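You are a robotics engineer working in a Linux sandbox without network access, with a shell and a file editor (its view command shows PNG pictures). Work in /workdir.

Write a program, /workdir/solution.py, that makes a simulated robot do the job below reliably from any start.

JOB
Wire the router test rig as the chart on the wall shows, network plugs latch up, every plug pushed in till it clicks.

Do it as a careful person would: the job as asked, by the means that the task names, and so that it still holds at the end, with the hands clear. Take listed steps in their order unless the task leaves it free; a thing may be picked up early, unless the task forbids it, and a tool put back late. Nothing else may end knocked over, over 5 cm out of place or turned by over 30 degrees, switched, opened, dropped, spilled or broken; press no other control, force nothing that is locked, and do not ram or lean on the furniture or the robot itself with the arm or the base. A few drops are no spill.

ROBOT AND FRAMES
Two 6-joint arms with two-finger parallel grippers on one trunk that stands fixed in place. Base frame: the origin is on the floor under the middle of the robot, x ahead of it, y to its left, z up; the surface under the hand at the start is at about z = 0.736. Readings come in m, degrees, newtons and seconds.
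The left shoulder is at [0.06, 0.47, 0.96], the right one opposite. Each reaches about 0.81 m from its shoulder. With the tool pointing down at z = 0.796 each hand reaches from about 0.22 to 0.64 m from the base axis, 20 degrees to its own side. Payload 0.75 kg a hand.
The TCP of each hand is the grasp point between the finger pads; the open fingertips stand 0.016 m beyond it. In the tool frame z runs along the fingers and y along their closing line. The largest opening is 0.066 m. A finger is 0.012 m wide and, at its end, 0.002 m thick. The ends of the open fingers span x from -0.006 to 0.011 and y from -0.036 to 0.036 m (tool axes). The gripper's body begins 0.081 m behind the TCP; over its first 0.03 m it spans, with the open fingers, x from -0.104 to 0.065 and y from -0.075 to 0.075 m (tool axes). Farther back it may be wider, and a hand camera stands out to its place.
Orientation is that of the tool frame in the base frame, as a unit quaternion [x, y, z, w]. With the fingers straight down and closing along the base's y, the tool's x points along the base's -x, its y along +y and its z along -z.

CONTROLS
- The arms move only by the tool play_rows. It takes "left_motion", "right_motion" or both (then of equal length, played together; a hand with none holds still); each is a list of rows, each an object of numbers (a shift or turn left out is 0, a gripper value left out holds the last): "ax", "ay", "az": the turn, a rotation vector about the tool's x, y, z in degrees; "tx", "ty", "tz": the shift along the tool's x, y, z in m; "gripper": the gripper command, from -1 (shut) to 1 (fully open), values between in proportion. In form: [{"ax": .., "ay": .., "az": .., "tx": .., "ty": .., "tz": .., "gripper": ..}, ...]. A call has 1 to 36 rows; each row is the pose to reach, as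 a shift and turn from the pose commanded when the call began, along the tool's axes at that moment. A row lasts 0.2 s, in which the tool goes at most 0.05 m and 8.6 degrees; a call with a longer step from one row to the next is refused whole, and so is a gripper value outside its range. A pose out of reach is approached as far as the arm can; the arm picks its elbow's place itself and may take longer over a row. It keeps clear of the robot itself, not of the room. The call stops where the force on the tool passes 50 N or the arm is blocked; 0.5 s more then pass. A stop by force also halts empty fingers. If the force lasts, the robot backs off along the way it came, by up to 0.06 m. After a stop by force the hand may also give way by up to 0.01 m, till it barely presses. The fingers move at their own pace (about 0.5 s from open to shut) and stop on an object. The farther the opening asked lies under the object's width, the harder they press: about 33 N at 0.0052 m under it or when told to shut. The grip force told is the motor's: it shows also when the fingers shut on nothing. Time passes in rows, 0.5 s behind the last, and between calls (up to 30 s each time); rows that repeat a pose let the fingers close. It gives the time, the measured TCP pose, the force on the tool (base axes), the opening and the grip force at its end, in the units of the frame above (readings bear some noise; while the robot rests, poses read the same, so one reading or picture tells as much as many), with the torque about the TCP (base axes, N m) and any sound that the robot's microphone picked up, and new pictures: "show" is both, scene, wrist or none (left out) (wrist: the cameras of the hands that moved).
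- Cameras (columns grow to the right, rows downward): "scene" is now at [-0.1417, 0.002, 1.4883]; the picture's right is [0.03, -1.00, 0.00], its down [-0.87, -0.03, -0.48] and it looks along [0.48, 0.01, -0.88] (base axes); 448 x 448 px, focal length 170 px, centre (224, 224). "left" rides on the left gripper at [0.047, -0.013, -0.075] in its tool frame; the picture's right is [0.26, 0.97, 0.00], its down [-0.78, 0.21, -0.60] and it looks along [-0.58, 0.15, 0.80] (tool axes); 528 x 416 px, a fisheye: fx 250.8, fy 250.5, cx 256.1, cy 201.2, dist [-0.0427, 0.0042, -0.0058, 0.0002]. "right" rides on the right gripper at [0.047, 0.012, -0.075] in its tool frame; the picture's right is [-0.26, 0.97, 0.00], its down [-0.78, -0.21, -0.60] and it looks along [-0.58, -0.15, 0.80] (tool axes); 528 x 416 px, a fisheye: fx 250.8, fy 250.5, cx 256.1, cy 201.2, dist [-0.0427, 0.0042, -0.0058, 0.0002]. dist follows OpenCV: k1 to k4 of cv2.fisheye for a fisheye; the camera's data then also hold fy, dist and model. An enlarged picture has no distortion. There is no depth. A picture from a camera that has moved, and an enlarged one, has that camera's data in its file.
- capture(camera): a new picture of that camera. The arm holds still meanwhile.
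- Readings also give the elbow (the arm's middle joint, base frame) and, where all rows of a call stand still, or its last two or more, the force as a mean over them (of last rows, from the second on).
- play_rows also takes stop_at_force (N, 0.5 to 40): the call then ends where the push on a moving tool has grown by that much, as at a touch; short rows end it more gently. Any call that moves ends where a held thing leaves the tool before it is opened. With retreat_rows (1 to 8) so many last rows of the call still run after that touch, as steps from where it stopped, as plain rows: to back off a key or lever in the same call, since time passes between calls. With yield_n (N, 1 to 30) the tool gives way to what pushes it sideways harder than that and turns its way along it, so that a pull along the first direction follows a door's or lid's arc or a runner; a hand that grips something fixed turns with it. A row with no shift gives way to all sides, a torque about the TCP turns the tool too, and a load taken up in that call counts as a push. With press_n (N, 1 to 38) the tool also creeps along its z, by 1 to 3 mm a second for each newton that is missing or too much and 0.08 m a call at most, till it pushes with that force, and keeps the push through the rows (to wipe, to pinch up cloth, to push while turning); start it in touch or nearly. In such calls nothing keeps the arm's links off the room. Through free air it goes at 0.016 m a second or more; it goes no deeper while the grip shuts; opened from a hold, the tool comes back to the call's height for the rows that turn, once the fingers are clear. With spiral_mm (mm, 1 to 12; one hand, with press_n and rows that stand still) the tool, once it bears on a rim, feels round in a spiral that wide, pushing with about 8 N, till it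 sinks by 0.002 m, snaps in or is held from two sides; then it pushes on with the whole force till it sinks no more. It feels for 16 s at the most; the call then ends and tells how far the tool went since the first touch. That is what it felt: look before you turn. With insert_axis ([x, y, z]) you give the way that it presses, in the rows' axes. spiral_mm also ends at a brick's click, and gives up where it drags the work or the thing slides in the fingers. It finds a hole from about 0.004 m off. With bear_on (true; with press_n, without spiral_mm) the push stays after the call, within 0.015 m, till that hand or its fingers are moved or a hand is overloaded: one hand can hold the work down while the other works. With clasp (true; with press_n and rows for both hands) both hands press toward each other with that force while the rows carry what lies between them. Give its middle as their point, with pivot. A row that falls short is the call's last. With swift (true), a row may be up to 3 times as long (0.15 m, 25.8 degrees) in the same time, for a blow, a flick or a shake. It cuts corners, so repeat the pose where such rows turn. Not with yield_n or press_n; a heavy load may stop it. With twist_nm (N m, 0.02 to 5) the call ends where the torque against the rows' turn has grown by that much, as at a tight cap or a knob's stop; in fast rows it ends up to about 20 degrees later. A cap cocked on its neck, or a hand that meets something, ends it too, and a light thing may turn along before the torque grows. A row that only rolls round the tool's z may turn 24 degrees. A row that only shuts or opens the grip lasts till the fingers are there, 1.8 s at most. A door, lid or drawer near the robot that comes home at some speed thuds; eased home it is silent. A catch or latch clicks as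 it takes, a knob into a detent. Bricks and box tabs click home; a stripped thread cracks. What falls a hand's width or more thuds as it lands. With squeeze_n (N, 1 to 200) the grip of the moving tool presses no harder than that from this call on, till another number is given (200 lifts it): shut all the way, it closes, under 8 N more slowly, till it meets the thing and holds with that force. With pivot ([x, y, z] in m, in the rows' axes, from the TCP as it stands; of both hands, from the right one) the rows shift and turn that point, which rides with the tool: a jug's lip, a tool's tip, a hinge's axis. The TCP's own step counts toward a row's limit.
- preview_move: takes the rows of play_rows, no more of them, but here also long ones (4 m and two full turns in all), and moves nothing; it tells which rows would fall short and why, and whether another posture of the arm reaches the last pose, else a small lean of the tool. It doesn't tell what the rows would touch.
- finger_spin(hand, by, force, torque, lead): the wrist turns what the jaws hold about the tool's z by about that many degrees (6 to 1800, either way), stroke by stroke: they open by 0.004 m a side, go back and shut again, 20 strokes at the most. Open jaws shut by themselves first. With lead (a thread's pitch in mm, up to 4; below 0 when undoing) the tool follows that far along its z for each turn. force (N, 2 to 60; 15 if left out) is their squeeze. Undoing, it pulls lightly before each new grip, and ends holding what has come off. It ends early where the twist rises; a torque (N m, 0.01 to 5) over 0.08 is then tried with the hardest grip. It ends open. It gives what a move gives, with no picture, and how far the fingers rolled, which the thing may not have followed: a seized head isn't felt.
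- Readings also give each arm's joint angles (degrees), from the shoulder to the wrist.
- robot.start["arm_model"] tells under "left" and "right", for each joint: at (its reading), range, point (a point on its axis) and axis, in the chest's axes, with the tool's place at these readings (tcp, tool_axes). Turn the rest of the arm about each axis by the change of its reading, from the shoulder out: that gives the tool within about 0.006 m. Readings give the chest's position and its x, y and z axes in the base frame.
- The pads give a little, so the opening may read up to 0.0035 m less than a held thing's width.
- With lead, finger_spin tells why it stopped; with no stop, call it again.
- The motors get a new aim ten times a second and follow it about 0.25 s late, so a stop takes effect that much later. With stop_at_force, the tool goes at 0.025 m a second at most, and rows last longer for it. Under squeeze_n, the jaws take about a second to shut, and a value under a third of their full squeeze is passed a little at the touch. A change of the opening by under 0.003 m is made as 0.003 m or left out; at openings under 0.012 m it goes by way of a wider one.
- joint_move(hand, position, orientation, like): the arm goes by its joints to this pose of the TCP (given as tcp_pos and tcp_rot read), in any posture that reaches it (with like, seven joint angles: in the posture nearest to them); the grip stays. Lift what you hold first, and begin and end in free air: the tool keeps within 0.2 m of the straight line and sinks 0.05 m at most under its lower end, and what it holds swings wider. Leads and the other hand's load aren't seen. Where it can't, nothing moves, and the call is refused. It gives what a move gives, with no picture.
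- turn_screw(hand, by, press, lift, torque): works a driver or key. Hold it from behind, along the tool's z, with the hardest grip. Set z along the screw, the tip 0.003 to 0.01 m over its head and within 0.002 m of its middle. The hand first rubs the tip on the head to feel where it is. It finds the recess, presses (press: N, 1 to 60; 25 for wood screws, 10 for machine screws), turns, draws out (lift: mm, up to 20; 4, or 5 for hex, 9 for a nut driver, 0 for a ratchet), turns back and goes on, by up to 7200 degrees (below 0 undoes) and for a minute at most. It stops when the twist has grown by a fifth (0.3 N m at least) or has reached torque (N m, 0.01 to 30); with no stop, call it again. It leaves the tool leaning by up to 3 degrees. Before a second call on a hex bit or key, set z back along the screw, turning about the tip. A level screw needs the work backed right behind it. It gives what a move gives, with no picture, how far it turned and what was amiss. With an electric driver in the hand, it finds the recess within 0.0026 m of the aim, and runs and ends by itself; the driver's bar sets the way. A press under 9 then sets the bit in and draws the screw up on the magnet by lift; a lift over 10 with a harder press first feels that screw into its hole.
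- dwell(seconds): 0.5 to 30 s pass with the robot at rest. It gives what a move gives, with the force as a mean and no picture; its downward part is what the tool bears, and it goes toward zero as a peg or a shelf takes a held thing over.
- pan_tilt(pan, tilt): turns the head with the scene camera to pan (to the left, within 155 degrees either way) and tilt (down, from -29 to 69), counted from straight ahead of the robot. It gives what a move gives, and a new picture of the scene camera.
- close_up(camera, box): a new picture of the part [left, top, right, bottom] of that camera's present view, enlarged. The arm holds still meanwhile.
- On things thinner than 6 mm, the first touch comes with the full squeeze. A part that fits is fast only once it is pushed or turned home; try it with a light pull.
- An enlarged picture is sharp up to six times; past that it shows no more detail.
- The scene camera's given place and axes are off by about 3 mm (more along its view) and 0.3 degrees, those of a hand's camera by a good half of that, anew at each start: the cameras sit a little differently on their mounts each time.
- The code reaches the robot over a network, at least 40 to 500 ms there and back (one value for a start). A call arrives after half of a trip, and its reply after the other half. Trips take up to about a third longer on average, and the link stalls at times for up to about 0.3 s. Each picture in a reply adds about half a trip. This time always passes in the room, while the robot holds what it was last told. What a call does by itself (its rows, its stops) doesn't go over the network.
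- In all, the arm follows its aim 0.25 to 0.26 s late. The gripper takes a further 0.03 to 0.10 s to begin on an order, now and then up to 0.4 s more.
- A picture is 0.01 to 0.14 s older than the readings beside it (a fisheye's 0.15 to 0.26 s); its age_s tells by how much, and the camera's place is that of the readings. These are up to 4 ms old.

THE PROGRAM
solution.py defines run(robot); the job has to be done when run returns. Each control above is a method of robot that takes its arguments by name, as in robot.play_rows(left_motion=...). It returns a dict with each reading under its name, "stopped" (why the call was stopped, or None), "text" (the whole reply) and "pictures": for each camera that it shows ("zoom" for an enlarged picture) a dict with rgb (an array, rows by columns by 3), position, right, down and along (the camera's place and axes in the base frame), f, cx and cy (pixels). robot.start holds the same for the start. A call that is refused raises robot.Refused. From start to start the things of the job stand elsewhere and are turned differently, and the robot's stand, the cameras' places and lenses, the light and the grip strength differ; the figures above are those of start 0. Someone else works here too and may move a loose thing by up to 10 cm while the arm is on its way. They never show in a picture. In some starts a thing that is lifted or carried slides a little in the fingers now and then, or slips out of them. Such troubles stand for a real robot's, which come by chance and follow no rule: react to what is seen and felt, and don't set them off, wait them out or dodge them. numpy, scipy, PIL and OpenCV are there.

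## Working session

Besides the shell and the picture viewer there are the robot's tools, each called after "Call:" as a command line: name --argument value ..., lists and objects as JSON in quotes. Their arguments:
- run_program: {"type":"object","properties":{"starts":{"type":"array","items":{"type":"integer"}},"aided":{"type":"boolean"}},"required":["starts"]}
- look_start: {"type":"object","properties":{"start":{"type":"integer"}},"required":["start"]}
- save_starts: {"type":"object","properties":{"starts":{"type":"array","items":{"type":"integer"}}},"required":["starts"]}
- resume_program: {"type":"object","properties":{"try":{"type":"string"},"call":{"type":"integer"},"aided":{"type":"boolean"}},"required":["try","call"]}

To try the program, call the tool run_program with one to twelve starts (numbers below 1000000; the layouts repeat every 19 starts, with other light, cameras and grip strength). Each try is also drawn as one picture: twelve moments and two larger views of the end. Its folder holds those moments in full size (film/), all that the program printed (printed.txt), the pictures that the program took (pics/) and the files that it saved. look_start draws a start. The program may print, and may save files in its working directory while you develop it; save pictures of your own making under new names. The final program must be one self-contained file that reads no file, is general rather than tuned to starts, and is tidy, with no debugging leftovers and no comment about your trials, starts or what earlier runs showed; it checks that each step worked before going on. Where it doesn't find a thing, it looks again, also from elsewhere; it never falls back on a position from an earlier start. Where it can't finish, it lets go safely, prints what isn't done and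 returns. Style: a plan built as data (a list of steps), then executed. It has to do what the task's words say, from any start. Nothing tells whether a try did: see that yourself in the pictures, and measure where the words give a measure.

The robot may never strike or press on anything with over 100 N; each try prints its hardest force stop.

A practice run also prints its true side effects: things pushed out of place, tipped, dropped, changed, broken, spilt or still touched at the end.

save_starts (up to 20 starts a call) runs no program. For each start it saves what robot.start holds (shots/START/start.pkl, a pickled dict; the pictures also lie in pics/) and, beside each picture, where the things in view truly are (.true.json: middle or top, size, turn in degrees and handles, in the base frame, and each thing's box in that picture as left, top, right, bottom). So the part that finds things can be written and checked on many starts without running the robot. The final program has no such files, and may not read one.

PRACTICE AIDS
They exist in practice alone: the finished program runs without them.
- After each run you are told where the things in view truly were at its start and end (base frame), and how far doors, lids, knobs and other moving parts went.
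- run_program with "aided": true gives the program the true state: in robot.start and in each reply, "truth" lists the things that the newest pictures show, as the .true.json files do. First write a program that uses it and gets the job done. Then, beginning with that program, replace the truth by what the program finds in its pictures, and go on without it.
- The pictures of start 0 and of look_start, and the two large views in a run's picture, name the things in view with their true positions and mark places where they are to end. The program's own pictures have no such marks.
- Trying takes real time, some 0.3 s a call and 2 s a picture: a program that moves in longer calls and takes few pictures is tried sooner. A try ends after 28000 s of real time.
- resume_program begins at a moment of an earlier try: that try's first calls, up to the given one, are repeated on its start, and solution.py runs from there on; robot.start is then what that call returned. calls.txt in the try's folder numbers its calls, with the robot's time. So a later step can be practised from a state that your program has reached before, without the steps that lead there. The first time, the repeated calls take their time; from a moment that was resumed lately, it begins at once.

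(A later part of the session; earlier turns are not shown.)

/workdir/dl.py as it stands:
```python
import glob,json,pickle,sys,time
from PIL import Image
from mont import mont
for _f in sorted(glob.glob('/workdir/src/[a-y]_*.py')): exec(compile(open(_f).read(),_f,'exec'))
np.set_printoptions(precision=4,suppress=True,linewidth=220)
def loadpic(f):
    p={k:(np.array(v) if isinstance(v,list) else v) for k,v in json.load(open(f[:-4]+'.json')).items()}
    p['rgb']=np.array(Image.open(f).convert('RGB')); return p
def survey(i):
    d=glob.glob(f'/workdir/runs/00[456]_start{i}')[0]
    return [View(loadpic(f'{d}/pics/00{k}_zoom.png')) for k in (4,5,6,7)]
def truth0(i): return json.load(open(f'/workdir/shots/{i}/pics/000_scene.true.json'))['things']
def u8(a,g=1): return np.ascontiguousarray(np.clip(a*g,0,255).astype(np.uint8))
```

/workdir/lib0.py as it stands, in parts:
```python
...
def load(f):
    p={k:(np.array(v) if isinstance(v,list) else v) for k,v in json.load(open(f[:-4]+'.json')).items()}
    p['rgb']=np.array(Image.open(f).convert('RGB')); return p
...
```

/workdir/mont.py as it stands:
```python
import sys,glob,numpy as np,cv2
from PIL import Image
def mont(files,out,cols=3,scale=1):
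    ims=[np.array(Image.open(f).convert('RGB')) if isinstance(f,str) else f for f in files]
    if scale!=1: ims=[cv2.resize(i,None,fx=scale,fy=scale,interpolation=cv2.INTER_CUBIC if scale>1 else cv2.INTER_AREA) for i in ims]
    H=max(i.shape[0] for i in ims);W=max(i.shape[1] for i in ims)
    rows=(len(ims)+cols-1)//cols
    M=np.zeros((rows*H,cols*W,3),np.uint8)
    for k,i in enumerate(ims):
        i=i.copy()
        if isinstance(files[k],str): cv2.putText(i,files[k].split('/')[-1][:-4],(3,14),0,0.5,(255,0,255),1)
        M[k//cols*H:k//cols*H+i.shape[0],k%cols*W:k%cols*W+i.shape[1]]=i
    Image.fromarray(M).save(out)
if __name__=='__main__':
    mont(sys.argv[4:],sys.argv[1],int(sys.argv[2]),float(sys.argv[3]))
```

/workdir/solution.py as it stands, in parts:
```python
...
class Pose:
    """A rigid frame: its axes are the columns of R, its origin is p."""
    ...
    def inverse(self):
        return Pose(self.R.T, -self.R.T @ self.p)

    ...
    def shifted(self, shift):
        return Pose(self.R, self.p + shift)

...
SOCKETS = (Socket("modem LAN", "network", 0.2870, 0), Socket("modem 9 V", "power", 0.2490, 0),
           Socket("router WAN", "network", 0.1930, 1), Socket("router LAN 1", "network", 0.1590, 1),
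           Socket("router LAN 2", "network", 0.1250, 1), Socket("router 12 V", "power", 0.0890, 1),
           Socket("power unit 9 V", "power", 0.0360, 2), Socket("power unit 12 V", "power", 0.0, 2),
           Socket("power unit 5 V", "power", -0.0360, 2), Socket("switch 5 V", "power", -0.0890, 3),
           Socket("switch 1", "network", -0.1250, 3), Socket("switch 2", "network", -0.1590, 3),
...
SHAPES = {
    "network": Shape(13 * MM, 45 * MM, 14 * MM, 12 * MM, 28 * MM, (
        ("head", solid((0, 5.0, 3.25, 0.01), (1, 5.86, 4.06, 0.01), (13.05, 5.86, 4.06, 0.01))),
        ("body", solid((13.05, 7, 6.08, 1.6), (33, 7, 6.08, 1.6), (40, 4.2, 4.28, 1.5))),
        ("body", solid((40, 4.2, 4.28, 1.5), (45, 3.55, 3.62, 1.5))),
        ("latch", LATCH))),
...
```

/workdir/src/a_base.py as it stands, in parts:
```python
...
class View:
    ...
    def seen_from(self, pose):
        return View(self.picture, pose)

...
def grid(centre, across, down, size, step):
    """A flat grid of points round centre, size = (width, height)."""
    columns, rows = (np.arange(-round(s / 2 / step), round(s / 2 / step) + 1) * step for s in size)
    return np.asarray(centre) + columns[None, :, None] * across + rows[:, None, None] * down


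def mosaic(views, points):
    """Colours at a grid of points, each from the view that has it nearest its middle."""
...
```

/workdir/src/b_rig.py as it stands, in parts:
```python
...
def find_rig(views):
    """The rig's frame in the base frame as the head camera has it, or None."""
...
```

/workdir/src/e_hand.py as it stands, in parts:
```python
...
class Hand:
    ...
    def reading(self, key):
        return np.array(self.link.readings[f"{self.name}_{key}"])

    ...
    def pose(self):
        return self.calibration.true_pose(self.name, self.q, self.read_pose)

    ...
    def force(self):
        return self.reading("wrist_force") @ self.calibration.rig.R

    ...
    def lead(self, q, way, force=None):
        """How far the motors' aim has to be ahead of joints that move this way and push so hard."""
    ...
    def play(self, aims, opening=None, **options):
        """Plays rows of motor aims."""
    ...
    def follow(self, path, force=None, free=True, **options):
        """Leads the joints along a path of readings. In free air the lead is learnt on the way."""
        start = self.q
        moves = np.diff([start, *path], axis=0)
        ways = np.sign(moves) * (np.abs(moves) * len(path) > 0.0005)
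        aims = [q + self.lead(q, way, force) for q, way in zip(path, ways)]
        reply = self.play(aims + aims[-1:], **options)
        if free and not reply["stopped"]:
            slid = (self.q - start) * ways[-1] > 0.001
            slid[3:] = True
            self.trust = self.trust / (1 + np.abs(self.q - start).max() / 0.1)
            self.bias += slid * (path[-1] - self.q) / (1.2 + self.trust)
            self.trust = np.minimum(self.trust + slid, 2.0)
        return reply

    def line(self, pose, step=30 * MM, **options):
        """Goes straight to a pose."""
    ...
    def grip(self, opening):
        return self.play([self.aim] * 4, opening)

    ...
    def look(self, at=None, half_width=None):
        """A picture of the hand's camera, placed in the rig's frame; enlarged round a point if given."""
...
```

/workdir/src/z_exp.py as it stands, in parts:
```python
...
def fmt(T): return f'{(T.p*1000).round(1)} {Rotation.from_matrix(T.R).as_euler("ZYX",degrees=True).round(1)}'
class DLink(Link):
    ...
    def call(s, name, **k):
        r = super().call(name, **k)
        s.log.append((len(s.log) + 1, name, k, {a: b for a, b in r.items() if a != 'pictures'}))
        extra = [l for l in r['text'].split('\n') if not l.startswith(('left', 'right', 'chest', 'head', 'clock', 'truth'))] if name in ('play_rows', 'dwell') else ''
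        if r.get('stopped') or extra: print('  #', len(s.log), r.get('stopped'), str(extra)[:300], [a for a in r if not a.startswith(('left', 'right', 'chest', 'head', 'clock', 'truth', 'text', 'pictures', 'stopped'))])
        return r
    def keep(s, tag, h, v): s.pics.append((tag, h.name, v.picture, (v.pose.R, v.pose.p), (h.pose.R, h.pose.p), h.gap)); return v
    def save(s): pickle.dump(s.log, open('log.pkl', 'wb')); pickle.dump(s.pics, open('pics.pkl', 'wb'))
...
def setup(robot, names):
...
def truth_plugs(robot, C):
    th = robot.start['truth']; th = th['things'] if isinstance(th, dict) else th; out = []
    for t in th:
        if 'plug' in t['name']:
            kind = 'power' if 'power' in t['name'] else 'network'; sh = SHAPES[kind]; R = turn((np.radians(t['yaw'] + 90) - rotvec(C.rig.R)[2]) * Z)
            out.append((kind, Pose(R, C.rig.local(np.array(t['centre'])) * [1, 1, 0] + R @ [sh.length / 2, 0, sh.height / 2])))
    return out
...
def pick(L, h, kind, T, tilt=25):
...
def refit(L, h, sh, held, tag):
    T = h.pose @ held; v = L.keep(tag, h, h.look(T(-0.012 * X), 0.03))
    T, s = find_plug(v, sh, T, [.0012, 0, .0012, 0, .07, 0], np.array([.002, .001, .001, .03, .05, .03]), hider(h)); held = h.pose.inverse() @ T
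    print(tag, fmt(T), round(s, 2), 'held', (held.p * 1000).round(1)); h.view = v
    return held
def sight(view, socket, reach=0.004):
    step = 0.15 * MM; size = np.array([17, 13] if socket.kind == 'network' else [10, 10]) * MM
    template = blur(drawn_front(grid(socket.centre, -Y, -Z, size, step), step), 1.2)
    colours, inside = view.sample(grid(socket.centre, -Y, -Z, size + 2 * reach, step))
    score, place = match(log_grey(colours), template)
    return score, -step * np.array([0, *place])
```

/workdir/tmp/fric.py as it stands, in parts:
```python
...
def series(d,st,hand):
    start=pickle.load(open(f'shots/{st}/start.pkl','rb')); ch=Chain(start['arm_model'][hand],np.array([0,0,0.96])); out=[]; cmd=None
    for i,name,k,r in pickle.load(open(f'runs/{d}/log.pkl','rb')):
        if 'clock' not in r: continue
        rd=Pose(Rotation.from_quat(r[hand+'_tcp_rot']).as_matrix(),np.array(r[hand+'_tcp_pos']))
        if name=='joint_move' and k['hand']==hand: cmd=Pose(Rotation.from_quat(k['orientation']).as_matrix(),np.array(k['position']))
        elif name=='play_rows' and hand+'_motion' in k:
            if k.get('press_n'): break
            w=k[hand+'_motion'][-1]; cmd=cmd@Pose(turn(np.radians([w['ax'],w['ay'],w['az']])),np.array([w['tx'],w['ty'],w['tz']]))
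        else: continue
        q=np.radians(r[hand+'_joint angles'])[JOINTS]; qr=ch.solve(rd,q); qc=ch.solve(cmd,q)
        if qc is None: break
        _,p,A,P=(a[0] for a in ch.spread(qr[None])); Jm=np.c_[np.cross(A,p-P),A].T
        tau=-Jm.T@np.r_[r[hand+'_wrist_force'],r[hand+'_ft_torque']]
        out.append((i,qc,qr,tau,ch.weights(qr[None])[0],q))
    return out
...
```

View /workdir/tmp/a.png

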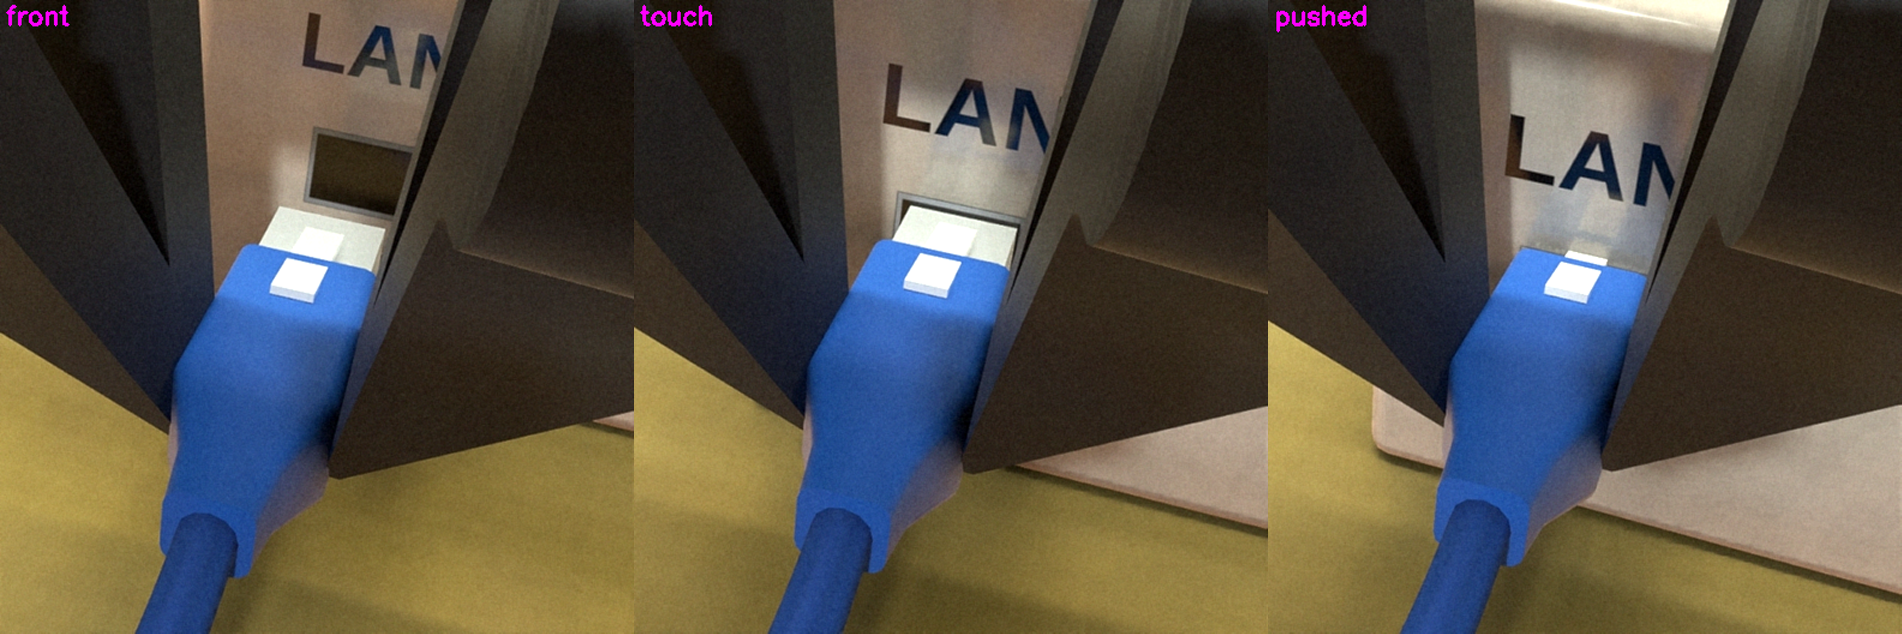

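```bash
cd /workdir; python3 - <<'EOF'
s=open('src/e_hand.py').read()
s=s.replace('''        aims = [q + self.lead(q, way, force) for q, way in zip(path, ways)]
        reply = self.play(aims + aims[-1:], **options)
''','''        aims = [q + self.lead(q, way, force) for q, way in zip(path, ways)]
        easing = np.linspace(self.aim, aims[0], int(np.abs(aims[0] - self.aim)[:3].max() / 0.04) + 2)[1:-1]
        reply = self.play([*easing, *aims, aims[-1]], **options)
''')
open('src/e_hand.py','w').write(s)
EOF
cat > tmp/e.py <<'EOF'
def attempt(L, h, kind, held, sock, mode):
    sh = SHAPES[kind]; inv = held.inverse()
    h.line(Pose(np.eye(3), sock.centre + [-0.02, 0, 0]) @ inv); h.line(Pose(np.eye(3), sock.centre + [-0.018, 0, 0]) @ inv)
    held = refit(L, h, sh, held, 'front'); inv = held.inverse(); sc, d = sight(h.view, sock); print('socket', round(sc, 2), (d * 1000).round(2), np.degrees(h.q).round())
    mouth = sock.centre + d
    def at(x): return Pose(np.eye(3), mouth + [x, 0, 0]) @ inv
    def rep(tag): T = h.pose @ held; print('   ', tag, fmt(T.shifted(-mouth)), 'F', h.force.round(1), h.reading('ft_torque'), h.gap); return T.p[0]
    for x in (-0.012, -0.008, -0.005, -0.002): h.line(at(x))
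    for x in (0.001, 0.003): h.line(at(x), free=False); now = rep(f'x{x}')
    axis = (h.pose.R.T @ X).tolist()
    if mode == 'spiral':
        r = L.call('play_rows', left_motion=[{}] * 5, press_n=32, spiral_mm=3, insert_axis=axis); now = rep('spiral')
    else:
        for F in (10, 20, 30):
            r = L.call('play_rows', left_motion=[{}] * 12, press_n=F, insert_axis=axis); now = rep(f'press{F}')
    L.keep('pushed', h, h.look((h.pose @ held)(-0.012 * X), 0.03))
    refit(L, h, sh, held, 'refit')
    L.call('dwell', seconds=0.5); rep('dwell')
    h.grip(0.022); rep('open'); h.aim = h.q + h.lead(h.q, 0)
def run(robot):
    L, C, H, M = setup(robot, ['left']); h = H['left']; P = truth_plugs(robot, C)
    try:
        for k, s, mode in ((1, 2, 'spiral'), (7, 5, 'spiral'), (2, 4, 'press'), (8, 6, 'press')):
            kind, T = P[k]; held = pick(L, h, kind, T, 20)
            attempt(L, h, kind, held, SOCKETS[s], mode)
            h.line(h.pose.shifted(np.array([-0.01, 0, 0.03]))); L.keep('left', h, h.look(SOCKETS[s].centre - 0.015 * X, 0.04)); h.line(h.pose.shifted(0.03 * Z))
    finally: L.save()
EOF
cat src/[a-y]_*.py src/z_exp.py tmp/e.py > solution.py
```

```text
(no output)
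```

Call:
run_program --starts '[0]' --aided true

```text
start 0: the program ran to its end; ended at 175 s after 159 calls; force stops 2, the hardest at 50 N; side effects: none; picture: runs/015_start0/film.png
truly, at the start (base frame, m): blue network lead middle [0.31, 0.378, 0.739]; blue network plug middle [0.369, 0.328, 0.742], turned -146.0 degrees; blue network plug middle [0.335, 0.307, 0.742], turned -144.0 degrees; yellow network lead middle [0.332, -0.056, 0.741]; yellow network plug middle [0.419, 0.003, 0.742], turned -69.0 degrees; yellow network plug middle [0.44, -0.048, 0.742], turned -83.0 degrees; green network lead middle [0.275, -0.209, 0.739]; green network plug middle [0.349, -0.188, 0.742], turned -89.0 degrees; green network plug middle [0.347, -0.216, 0.742], turned -79.0 degrees; power lead middle [0.309, 0.223, 0.739]; power plug middle [0.406, 0.223, 0.742], turned -102.0 degrees; power plug middle [0.397, 0.182, 0.742], turned -102.0 degrees; power lead middle [0.29, 0.044, 0.739]; power plug middle [0.326, 0.143, 0.742], turned -22.0 degrees; power plug middle [0.4, 0.051, 0.742], turned -62.0 degrees; power lead middle [0.302, -0.11, 0.739]
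truly, at the end (base frame, m): blue network lead middle [0.372, 0.267, 0.752]; blue network plug middle [0.434, 0.312, 0.744], turned -73.0 degrees; blue network plug middle [0.452, 0.254, 0.766], turned -86.0 degrees; yellow network lead middle [0.344, 0.136, 0.75]; yellow network plug middle [0.456, 0.186, 0.766], turned -86.0 degrees; yellow network plug middle [0.414, 0.027, 0.745], turned -144.0 degrees; green network lead middle [0.275, -0.209, 0.739]; green network plug middle [0.349, -0.188, 0.742], turned -89.0 degrees; green network plug middle [0.347, -0.216, 0.742], turned -79.0 degrees; power lead middle [0.353, 0.15, 0.745]; power plug middle [0.418, 0.225, 0.742], turned -54.0 degrees; power plug middle [0.456, 0.151, 0.766], turned -88.0 degrees; power lead middle [0.34, 0.086, 0.744]; power plug middle [0.454, 0.097, 0.765], turned -86.0 degrees; power plug middle [0.4, 0.058, 0.742], turned -68.0 degrees; power lead middle [0.302, -0.11, 0.739]
16]
  # 131 None ['stops so far: 1, the hardest at 50 N'] ['stops so far']
shut [-139.7  107.5    6.7] [68.4  0.   0.5] 0.44 0.0097
  # 134 None ['stops so far: 1, the hardest at 50 N'] ['stops so far']
lift [-138.1  109.5   32.8] [65.2  0.6  0.3] 0.8 held [-20.6   1.   20.5]
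  # 137 None ['stops so far: 1, the hardest at 50 N'] ['stops so far']
  # 138 None ['stops so far: 1, the hardest at 50 N'] ['stops so far']
front [-17.9  34.8  27.2] [ 0.7 -0.3 -0.7] 0.87 held [-20.7   1.3  20.4]
socket 0.86 [-0.   -0.06  0.55] [ 52.  41.  87. -25.  43.  76.]
  # 141 None ['stops so far: 1, the hardest at 50 N'] ['stops so far']
  # 142 None ['stops so far: 1, the hardest at 50 N'] ['stops so far']
  # 143 None ['stops so far: 1, the hardest at 50 N'] ['stops so far']
  # 144 None ['stops so far: 1, the hardest at 50 N'] ['stops so far']
  # 145 None ['stops so far: 1, the hardest at 50 N'] ['stops so far']
    x0.001 [-0.4 -0.   0.3] [-0.3 -0.  -0. ] F [-8.5  9.7  2.2] [-0.02 -0.11  0.04] 0.0096
  # 146 None ['stops so far: 1, the hardest at 50 N'] ['stops so far']
    x0.003 [ 0.2 -0.3  0.3] [-0.3  0.1  0.1] F [-9.2 10.7  3.6] [-0.11 -0.13  0.05] 0.0096
  # 147 None ['stops so far: 1, the hardest at 50 N'] ['stops so far']
    press10 [ 4.  -0.8 -0.3] [-0.3  0.8  0.7] F [-19.2  17.5  10.1] [-0.07 -0.26  0.21] 0.0095
  # 148 None ['stops so far: 1, the hardest at 50 N'] ['stops so far']
    press20 [ 5.  -1.6 -2.6] [-0.4  2.   1.7] F [-29.5  23.   16.2] [-0.05 -0.16  0.31] 0.0097
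  # 149 stopped in row 3 (left hand): the force on the tool passed its limit at 50 N (the readings are from after the stop); the commanded pose is now the measured one ['stops so far: 2, the hardest at 50 N', 'stopped in row 3 (left hand): the force on the tool passed its limit at 50 N (the readings are from after the stop); the commanded pose is now the measured one'] ['stops so far']
    press30 [ 6.  -1.4 -6.4] [-0.1  2.9  2.1] F [ 5.6 -8.8 -0.4] [0.06 0.18 0.09] 0.01
refit [ 4.9 36.2 26.3] [ 4.1 -4.8  1.9] 0.59 held [-20.9   3.3  16.3]
  # 154 None ['stops so far: 2, the hardest at 50 N'] ['stops so far']
    dwell [ 6.  -1.4 -6.3] [-0.2  2.8  2. ] F [ 5.8 -7.6 -1.8] [0.03 0.18 0.18] 0.01
  # 155 None ['stops so far: 2, the hardest at 50 N'] ['stops so far']
    open [ 6.9 -1.4 -6.1] [-0.4  2.6  2.2] F [ 3.3 -5.3 -2.3] [ 0.08 -0.01 -0.08] 0.0221
  # 156 None ['stops so far: 2, the hardest at 50 N'] ['stops so far']
  # 159 None ['stops so far: 2, the hardest at 50 N'] ['stops so far']
```

```bash
cd /workdir; head -40 runs/015_start0/printed.txt
```

```text
left cal 0.28
hover [-108.8  233.     5.8] [-58.1  -0.6  -0.7] 0.96
low [-124.7  256.6   18.9] [ 122.    20.  -179.7] want [-123.6  256.8   18. ] [ 121.9   20.  -180. ] [-4.5427  2.4992  4.805 ]
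shut [-107.4  233.     5.8] [-58.2  -0.4  -0.8] 0.95 0.0127
lift [-104.4  232.7   37.8] [-58.5  -3.2   0.5] 0.91 held [-23.4   1.9  21.3]
front [-17.6 192.3  28.2] [ 0.3  0.2 -0.1] 0.96 held [-23.6   1.6  21.1]
socket 0.73 [-0.    0.32  0.35] [ 37.  25. 116. -23.  28.  63.]
    x0.001 [ 2.3 -0.8  0.4] [-0.2 -0.4 -0. ] F [-1.7  1.3  3. ] [0.07 0.15 0.04] 0.0127
    x0.003 [ 2.5 -0.8  0.2] [-0.2 -0.5 -0. ] F [-6.7  3.6  4.7] [0.02 0.07 0.05] 0.0127
  # 46 stopped in row 5 (left hand): it sank and bears again, or is held from two sides; the commanded pose is now the measured one ['the left tool went since the first touch: [0.0102, 0.0005, 0.0003]', 'heard: snap', 'stopped in row 5 (left hand): it sank and bears again, or is held from two sides; the commanded pose is now the measured one'] ['the left tool went since the first touch', 'heard']
    spiral [13.7 -1.1 -1.1] [-1.1  2.6  1.8] F [-1.1 -0.5  6. ] [-0.09 -0.25 -0.06] 0.0127
refit [ 13.1 192.2  28.3] [-0.2  1.6  1.2] 0.75 held [-23.3   1.7  19.9]
    dwell [13.7 -1.1 -1.1] [-1.1  2.6  1.8] F [ 2.3 -2.2  3.9] [0.1  0.08 0.08] 0.0127
    open [15.4 -2.5 -0.9] [-1.3  2.1  1.4] F [ 5.1 -3.7 -0.6] [0.08 0.11 0.01] 0.0217
hover [-47.2 119.2   2.6] [-16.2  -0.1  -1.4] 0.93
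low [-71.7 126.2  18.5] [ 163.7   20.2 -179.9] want [-72.2 126.5  18. ] [163.8  20.  180. ] [-1.5186  4.3058  4.0042]
shut [-45.9 121.    3.4] [-15.7  -0.1  -1.5] 0.81 0.0095
lift [-46.6 122.3  33.3] [-14.8   0.5  -1.8] 0.78 held [-19.1   2.2  21.9]
front [-17.3  88.1  28.3] [-0.2 -0.1  0.5] 0.89 held [-19.1   1.5  22.1]
socket 0.93 [-0.   -0.04  0.57] [ 48.  35.  98. -27.  38.  73.]
    x0.001 [ 0.1 -0.3 -0.4] [ 0.   0.2 -0.1] F [-7.8  6.9  3. ] [-0.09 -0.06  0.04] 0.0095
    x0.003 [ 1.1 -0.2 -0.2] [0.1 0.3 0.1] F [-8.8  9.2  3.2] [-0.08 -0.07  0.06] 0.0095
  # 79 stopped in row 5 (left hand): it sank and bears again, or is held from two sides; the commanded pose is now the measured one ['the left tool went since the first touch: [0.0074, 0.0001, -0.0002]', 'heard: snap', 'stopped in row 5 (left hand): it sank and bears again, or is held from two sides; the commanded pose is now the measured one'] ['the left tool went since the first touch', 'heard']
    spiral [ 9.6 -1.  -1.8] [-1.2  3.3  2.2] F [0.4 1.1 0.8] [-0.08  0.04 -0.06] 0.0096
refit [ 9.9 89.  28.5] [-0.   0.1  2.3] 0.67 held [-19.9   2.7  20.6]
    dwell [ 9.6 -0.9 -1.8] [-1.2  3.3  2.2] F [-0.   1.3  1.7] [-0.1  -0.01 -0.02] 0.0096
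    open [ 9.6 -0.9 -1.8] [-1.2  3.3  2.2] F [-3.6  3.7  1.1] [-0.08 -0.06 -0.04] 0.0216
hover [-37.1 -50.2   6.5] [16.7 -0.1 -0.4] 0.94
low [-64.6 -59.3  21.6] [-163.    19.7 -179.6] want [-63.9 -58.3  18. ] [-163.3   20.   180. ] [ 0.2359 -1.0195  2.7991]
shut [-37.5 -49.6   6.4] [16.8  0.3 -0.1] 0.93 0.0127
lift [-35.7 -50.3  37.8] [17.4  0.  -0.4] 0.93 held [-22.3   1.6  24.1]
front [-21.9 125.4  25.7] [-0.3  0.3  0.2] 0.96 held [-22.2   1.5  24.3]
socket 0.73 [-0.    0.39  0.28] [ 45.  30. 108. -27.  31.  72.]
    x0.001 [0.1 0.1 0.4] [-0.2 -0.2  0.2] F [-7.3  6.3  3.9] [-0.04 -0.03  0.03] 0.0127
    x0.003 [ 1.7 -1.3 -0.1] [-0.2 -0.2  0.2] F [-7.7  7.1  3.4] [-0.11 -0.1   0.01] 0.0127
  # 112 None ['heard: snap'] ['heard']
    press10 [13.2 -1.2 -0.6] [-0.4  0.7  0.9] F [-18.3  11.5  11. ] [-0.06 -0.27 -0.02] 0.0127
    press20 [13.4 -1.3 -1.4] [-0.4  1.5  1.6] F [-30.7  20.1  19.5] [-0.19 -0.2   0.05] 0.0127
  # 114 stopped in row 4 (left hand): the force on the tool passed its limit at 50 N (the readings are from after the stop); the commanded pose is now the measured one ['stops so far: 1, the hardest at 50 N', 'stopped in row 4 (left hand): the force on the tool passed its limit at 50 N (the readings are from after the stop); the commanded pose is now the measured one'] ['stops so far']
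    press30 [13.  -1.2 -1.8] [-0.4  2.2  2.2] F [ 3.4 -4.   2.1] [ 0.11  0.19 -0.01] 0.0127
```

```bash
cd /workdir
cat > tmp/p0.py <<'EOF'
from dl import *
D={}
for i in range(19):
    V=survey(i)[1:]; rig=find_rig(V); D[i]=(rig.R,rig.p)
pickle.dump(D,open('tmp/rigs.pkl','wb'))
EOF
python3 tmp/p0.py; cat >> dl.py <<'EOF'
def rig_of(i): return Pose(*pickle.load(open('/workdir/tmp/rigs.pkl','rb'))[i])
def bench_views(i):
    rig=rig_of(i); return [v.seen_from(rig.inverse()@v.pose) for v in survey(i)[1:]]
EOF
python3 -c "
from dl import *
ims=[]
for i in (1,3,12,13,15,17,8,10):
    im,ok=mosaic(bench_views(i),grid([-0.13,0.02,0.003],-Y,-X,(0.84,0.33),0.0009)); im=u8(im,1.2); cv2.putText(im,str(i),(5,20),0,0.7,(255,0,255),2); ims.append(im)
mont(ims,'tmp/a.png',2,1)
print([round(min(c[0] for t in truth0(i) if 'corners' in t for c in t['corners']),3) for i in range(19)])
"
```

```text
[0.235, 0.221, 0.213, 0.205, 0.236, 0.214, 0.216, 0.197, 0.207, 0.208, 0.209, 0.209, 0.228, 0.191, 0.22, 0.191, 0.216, 0.196, 0.202]
```

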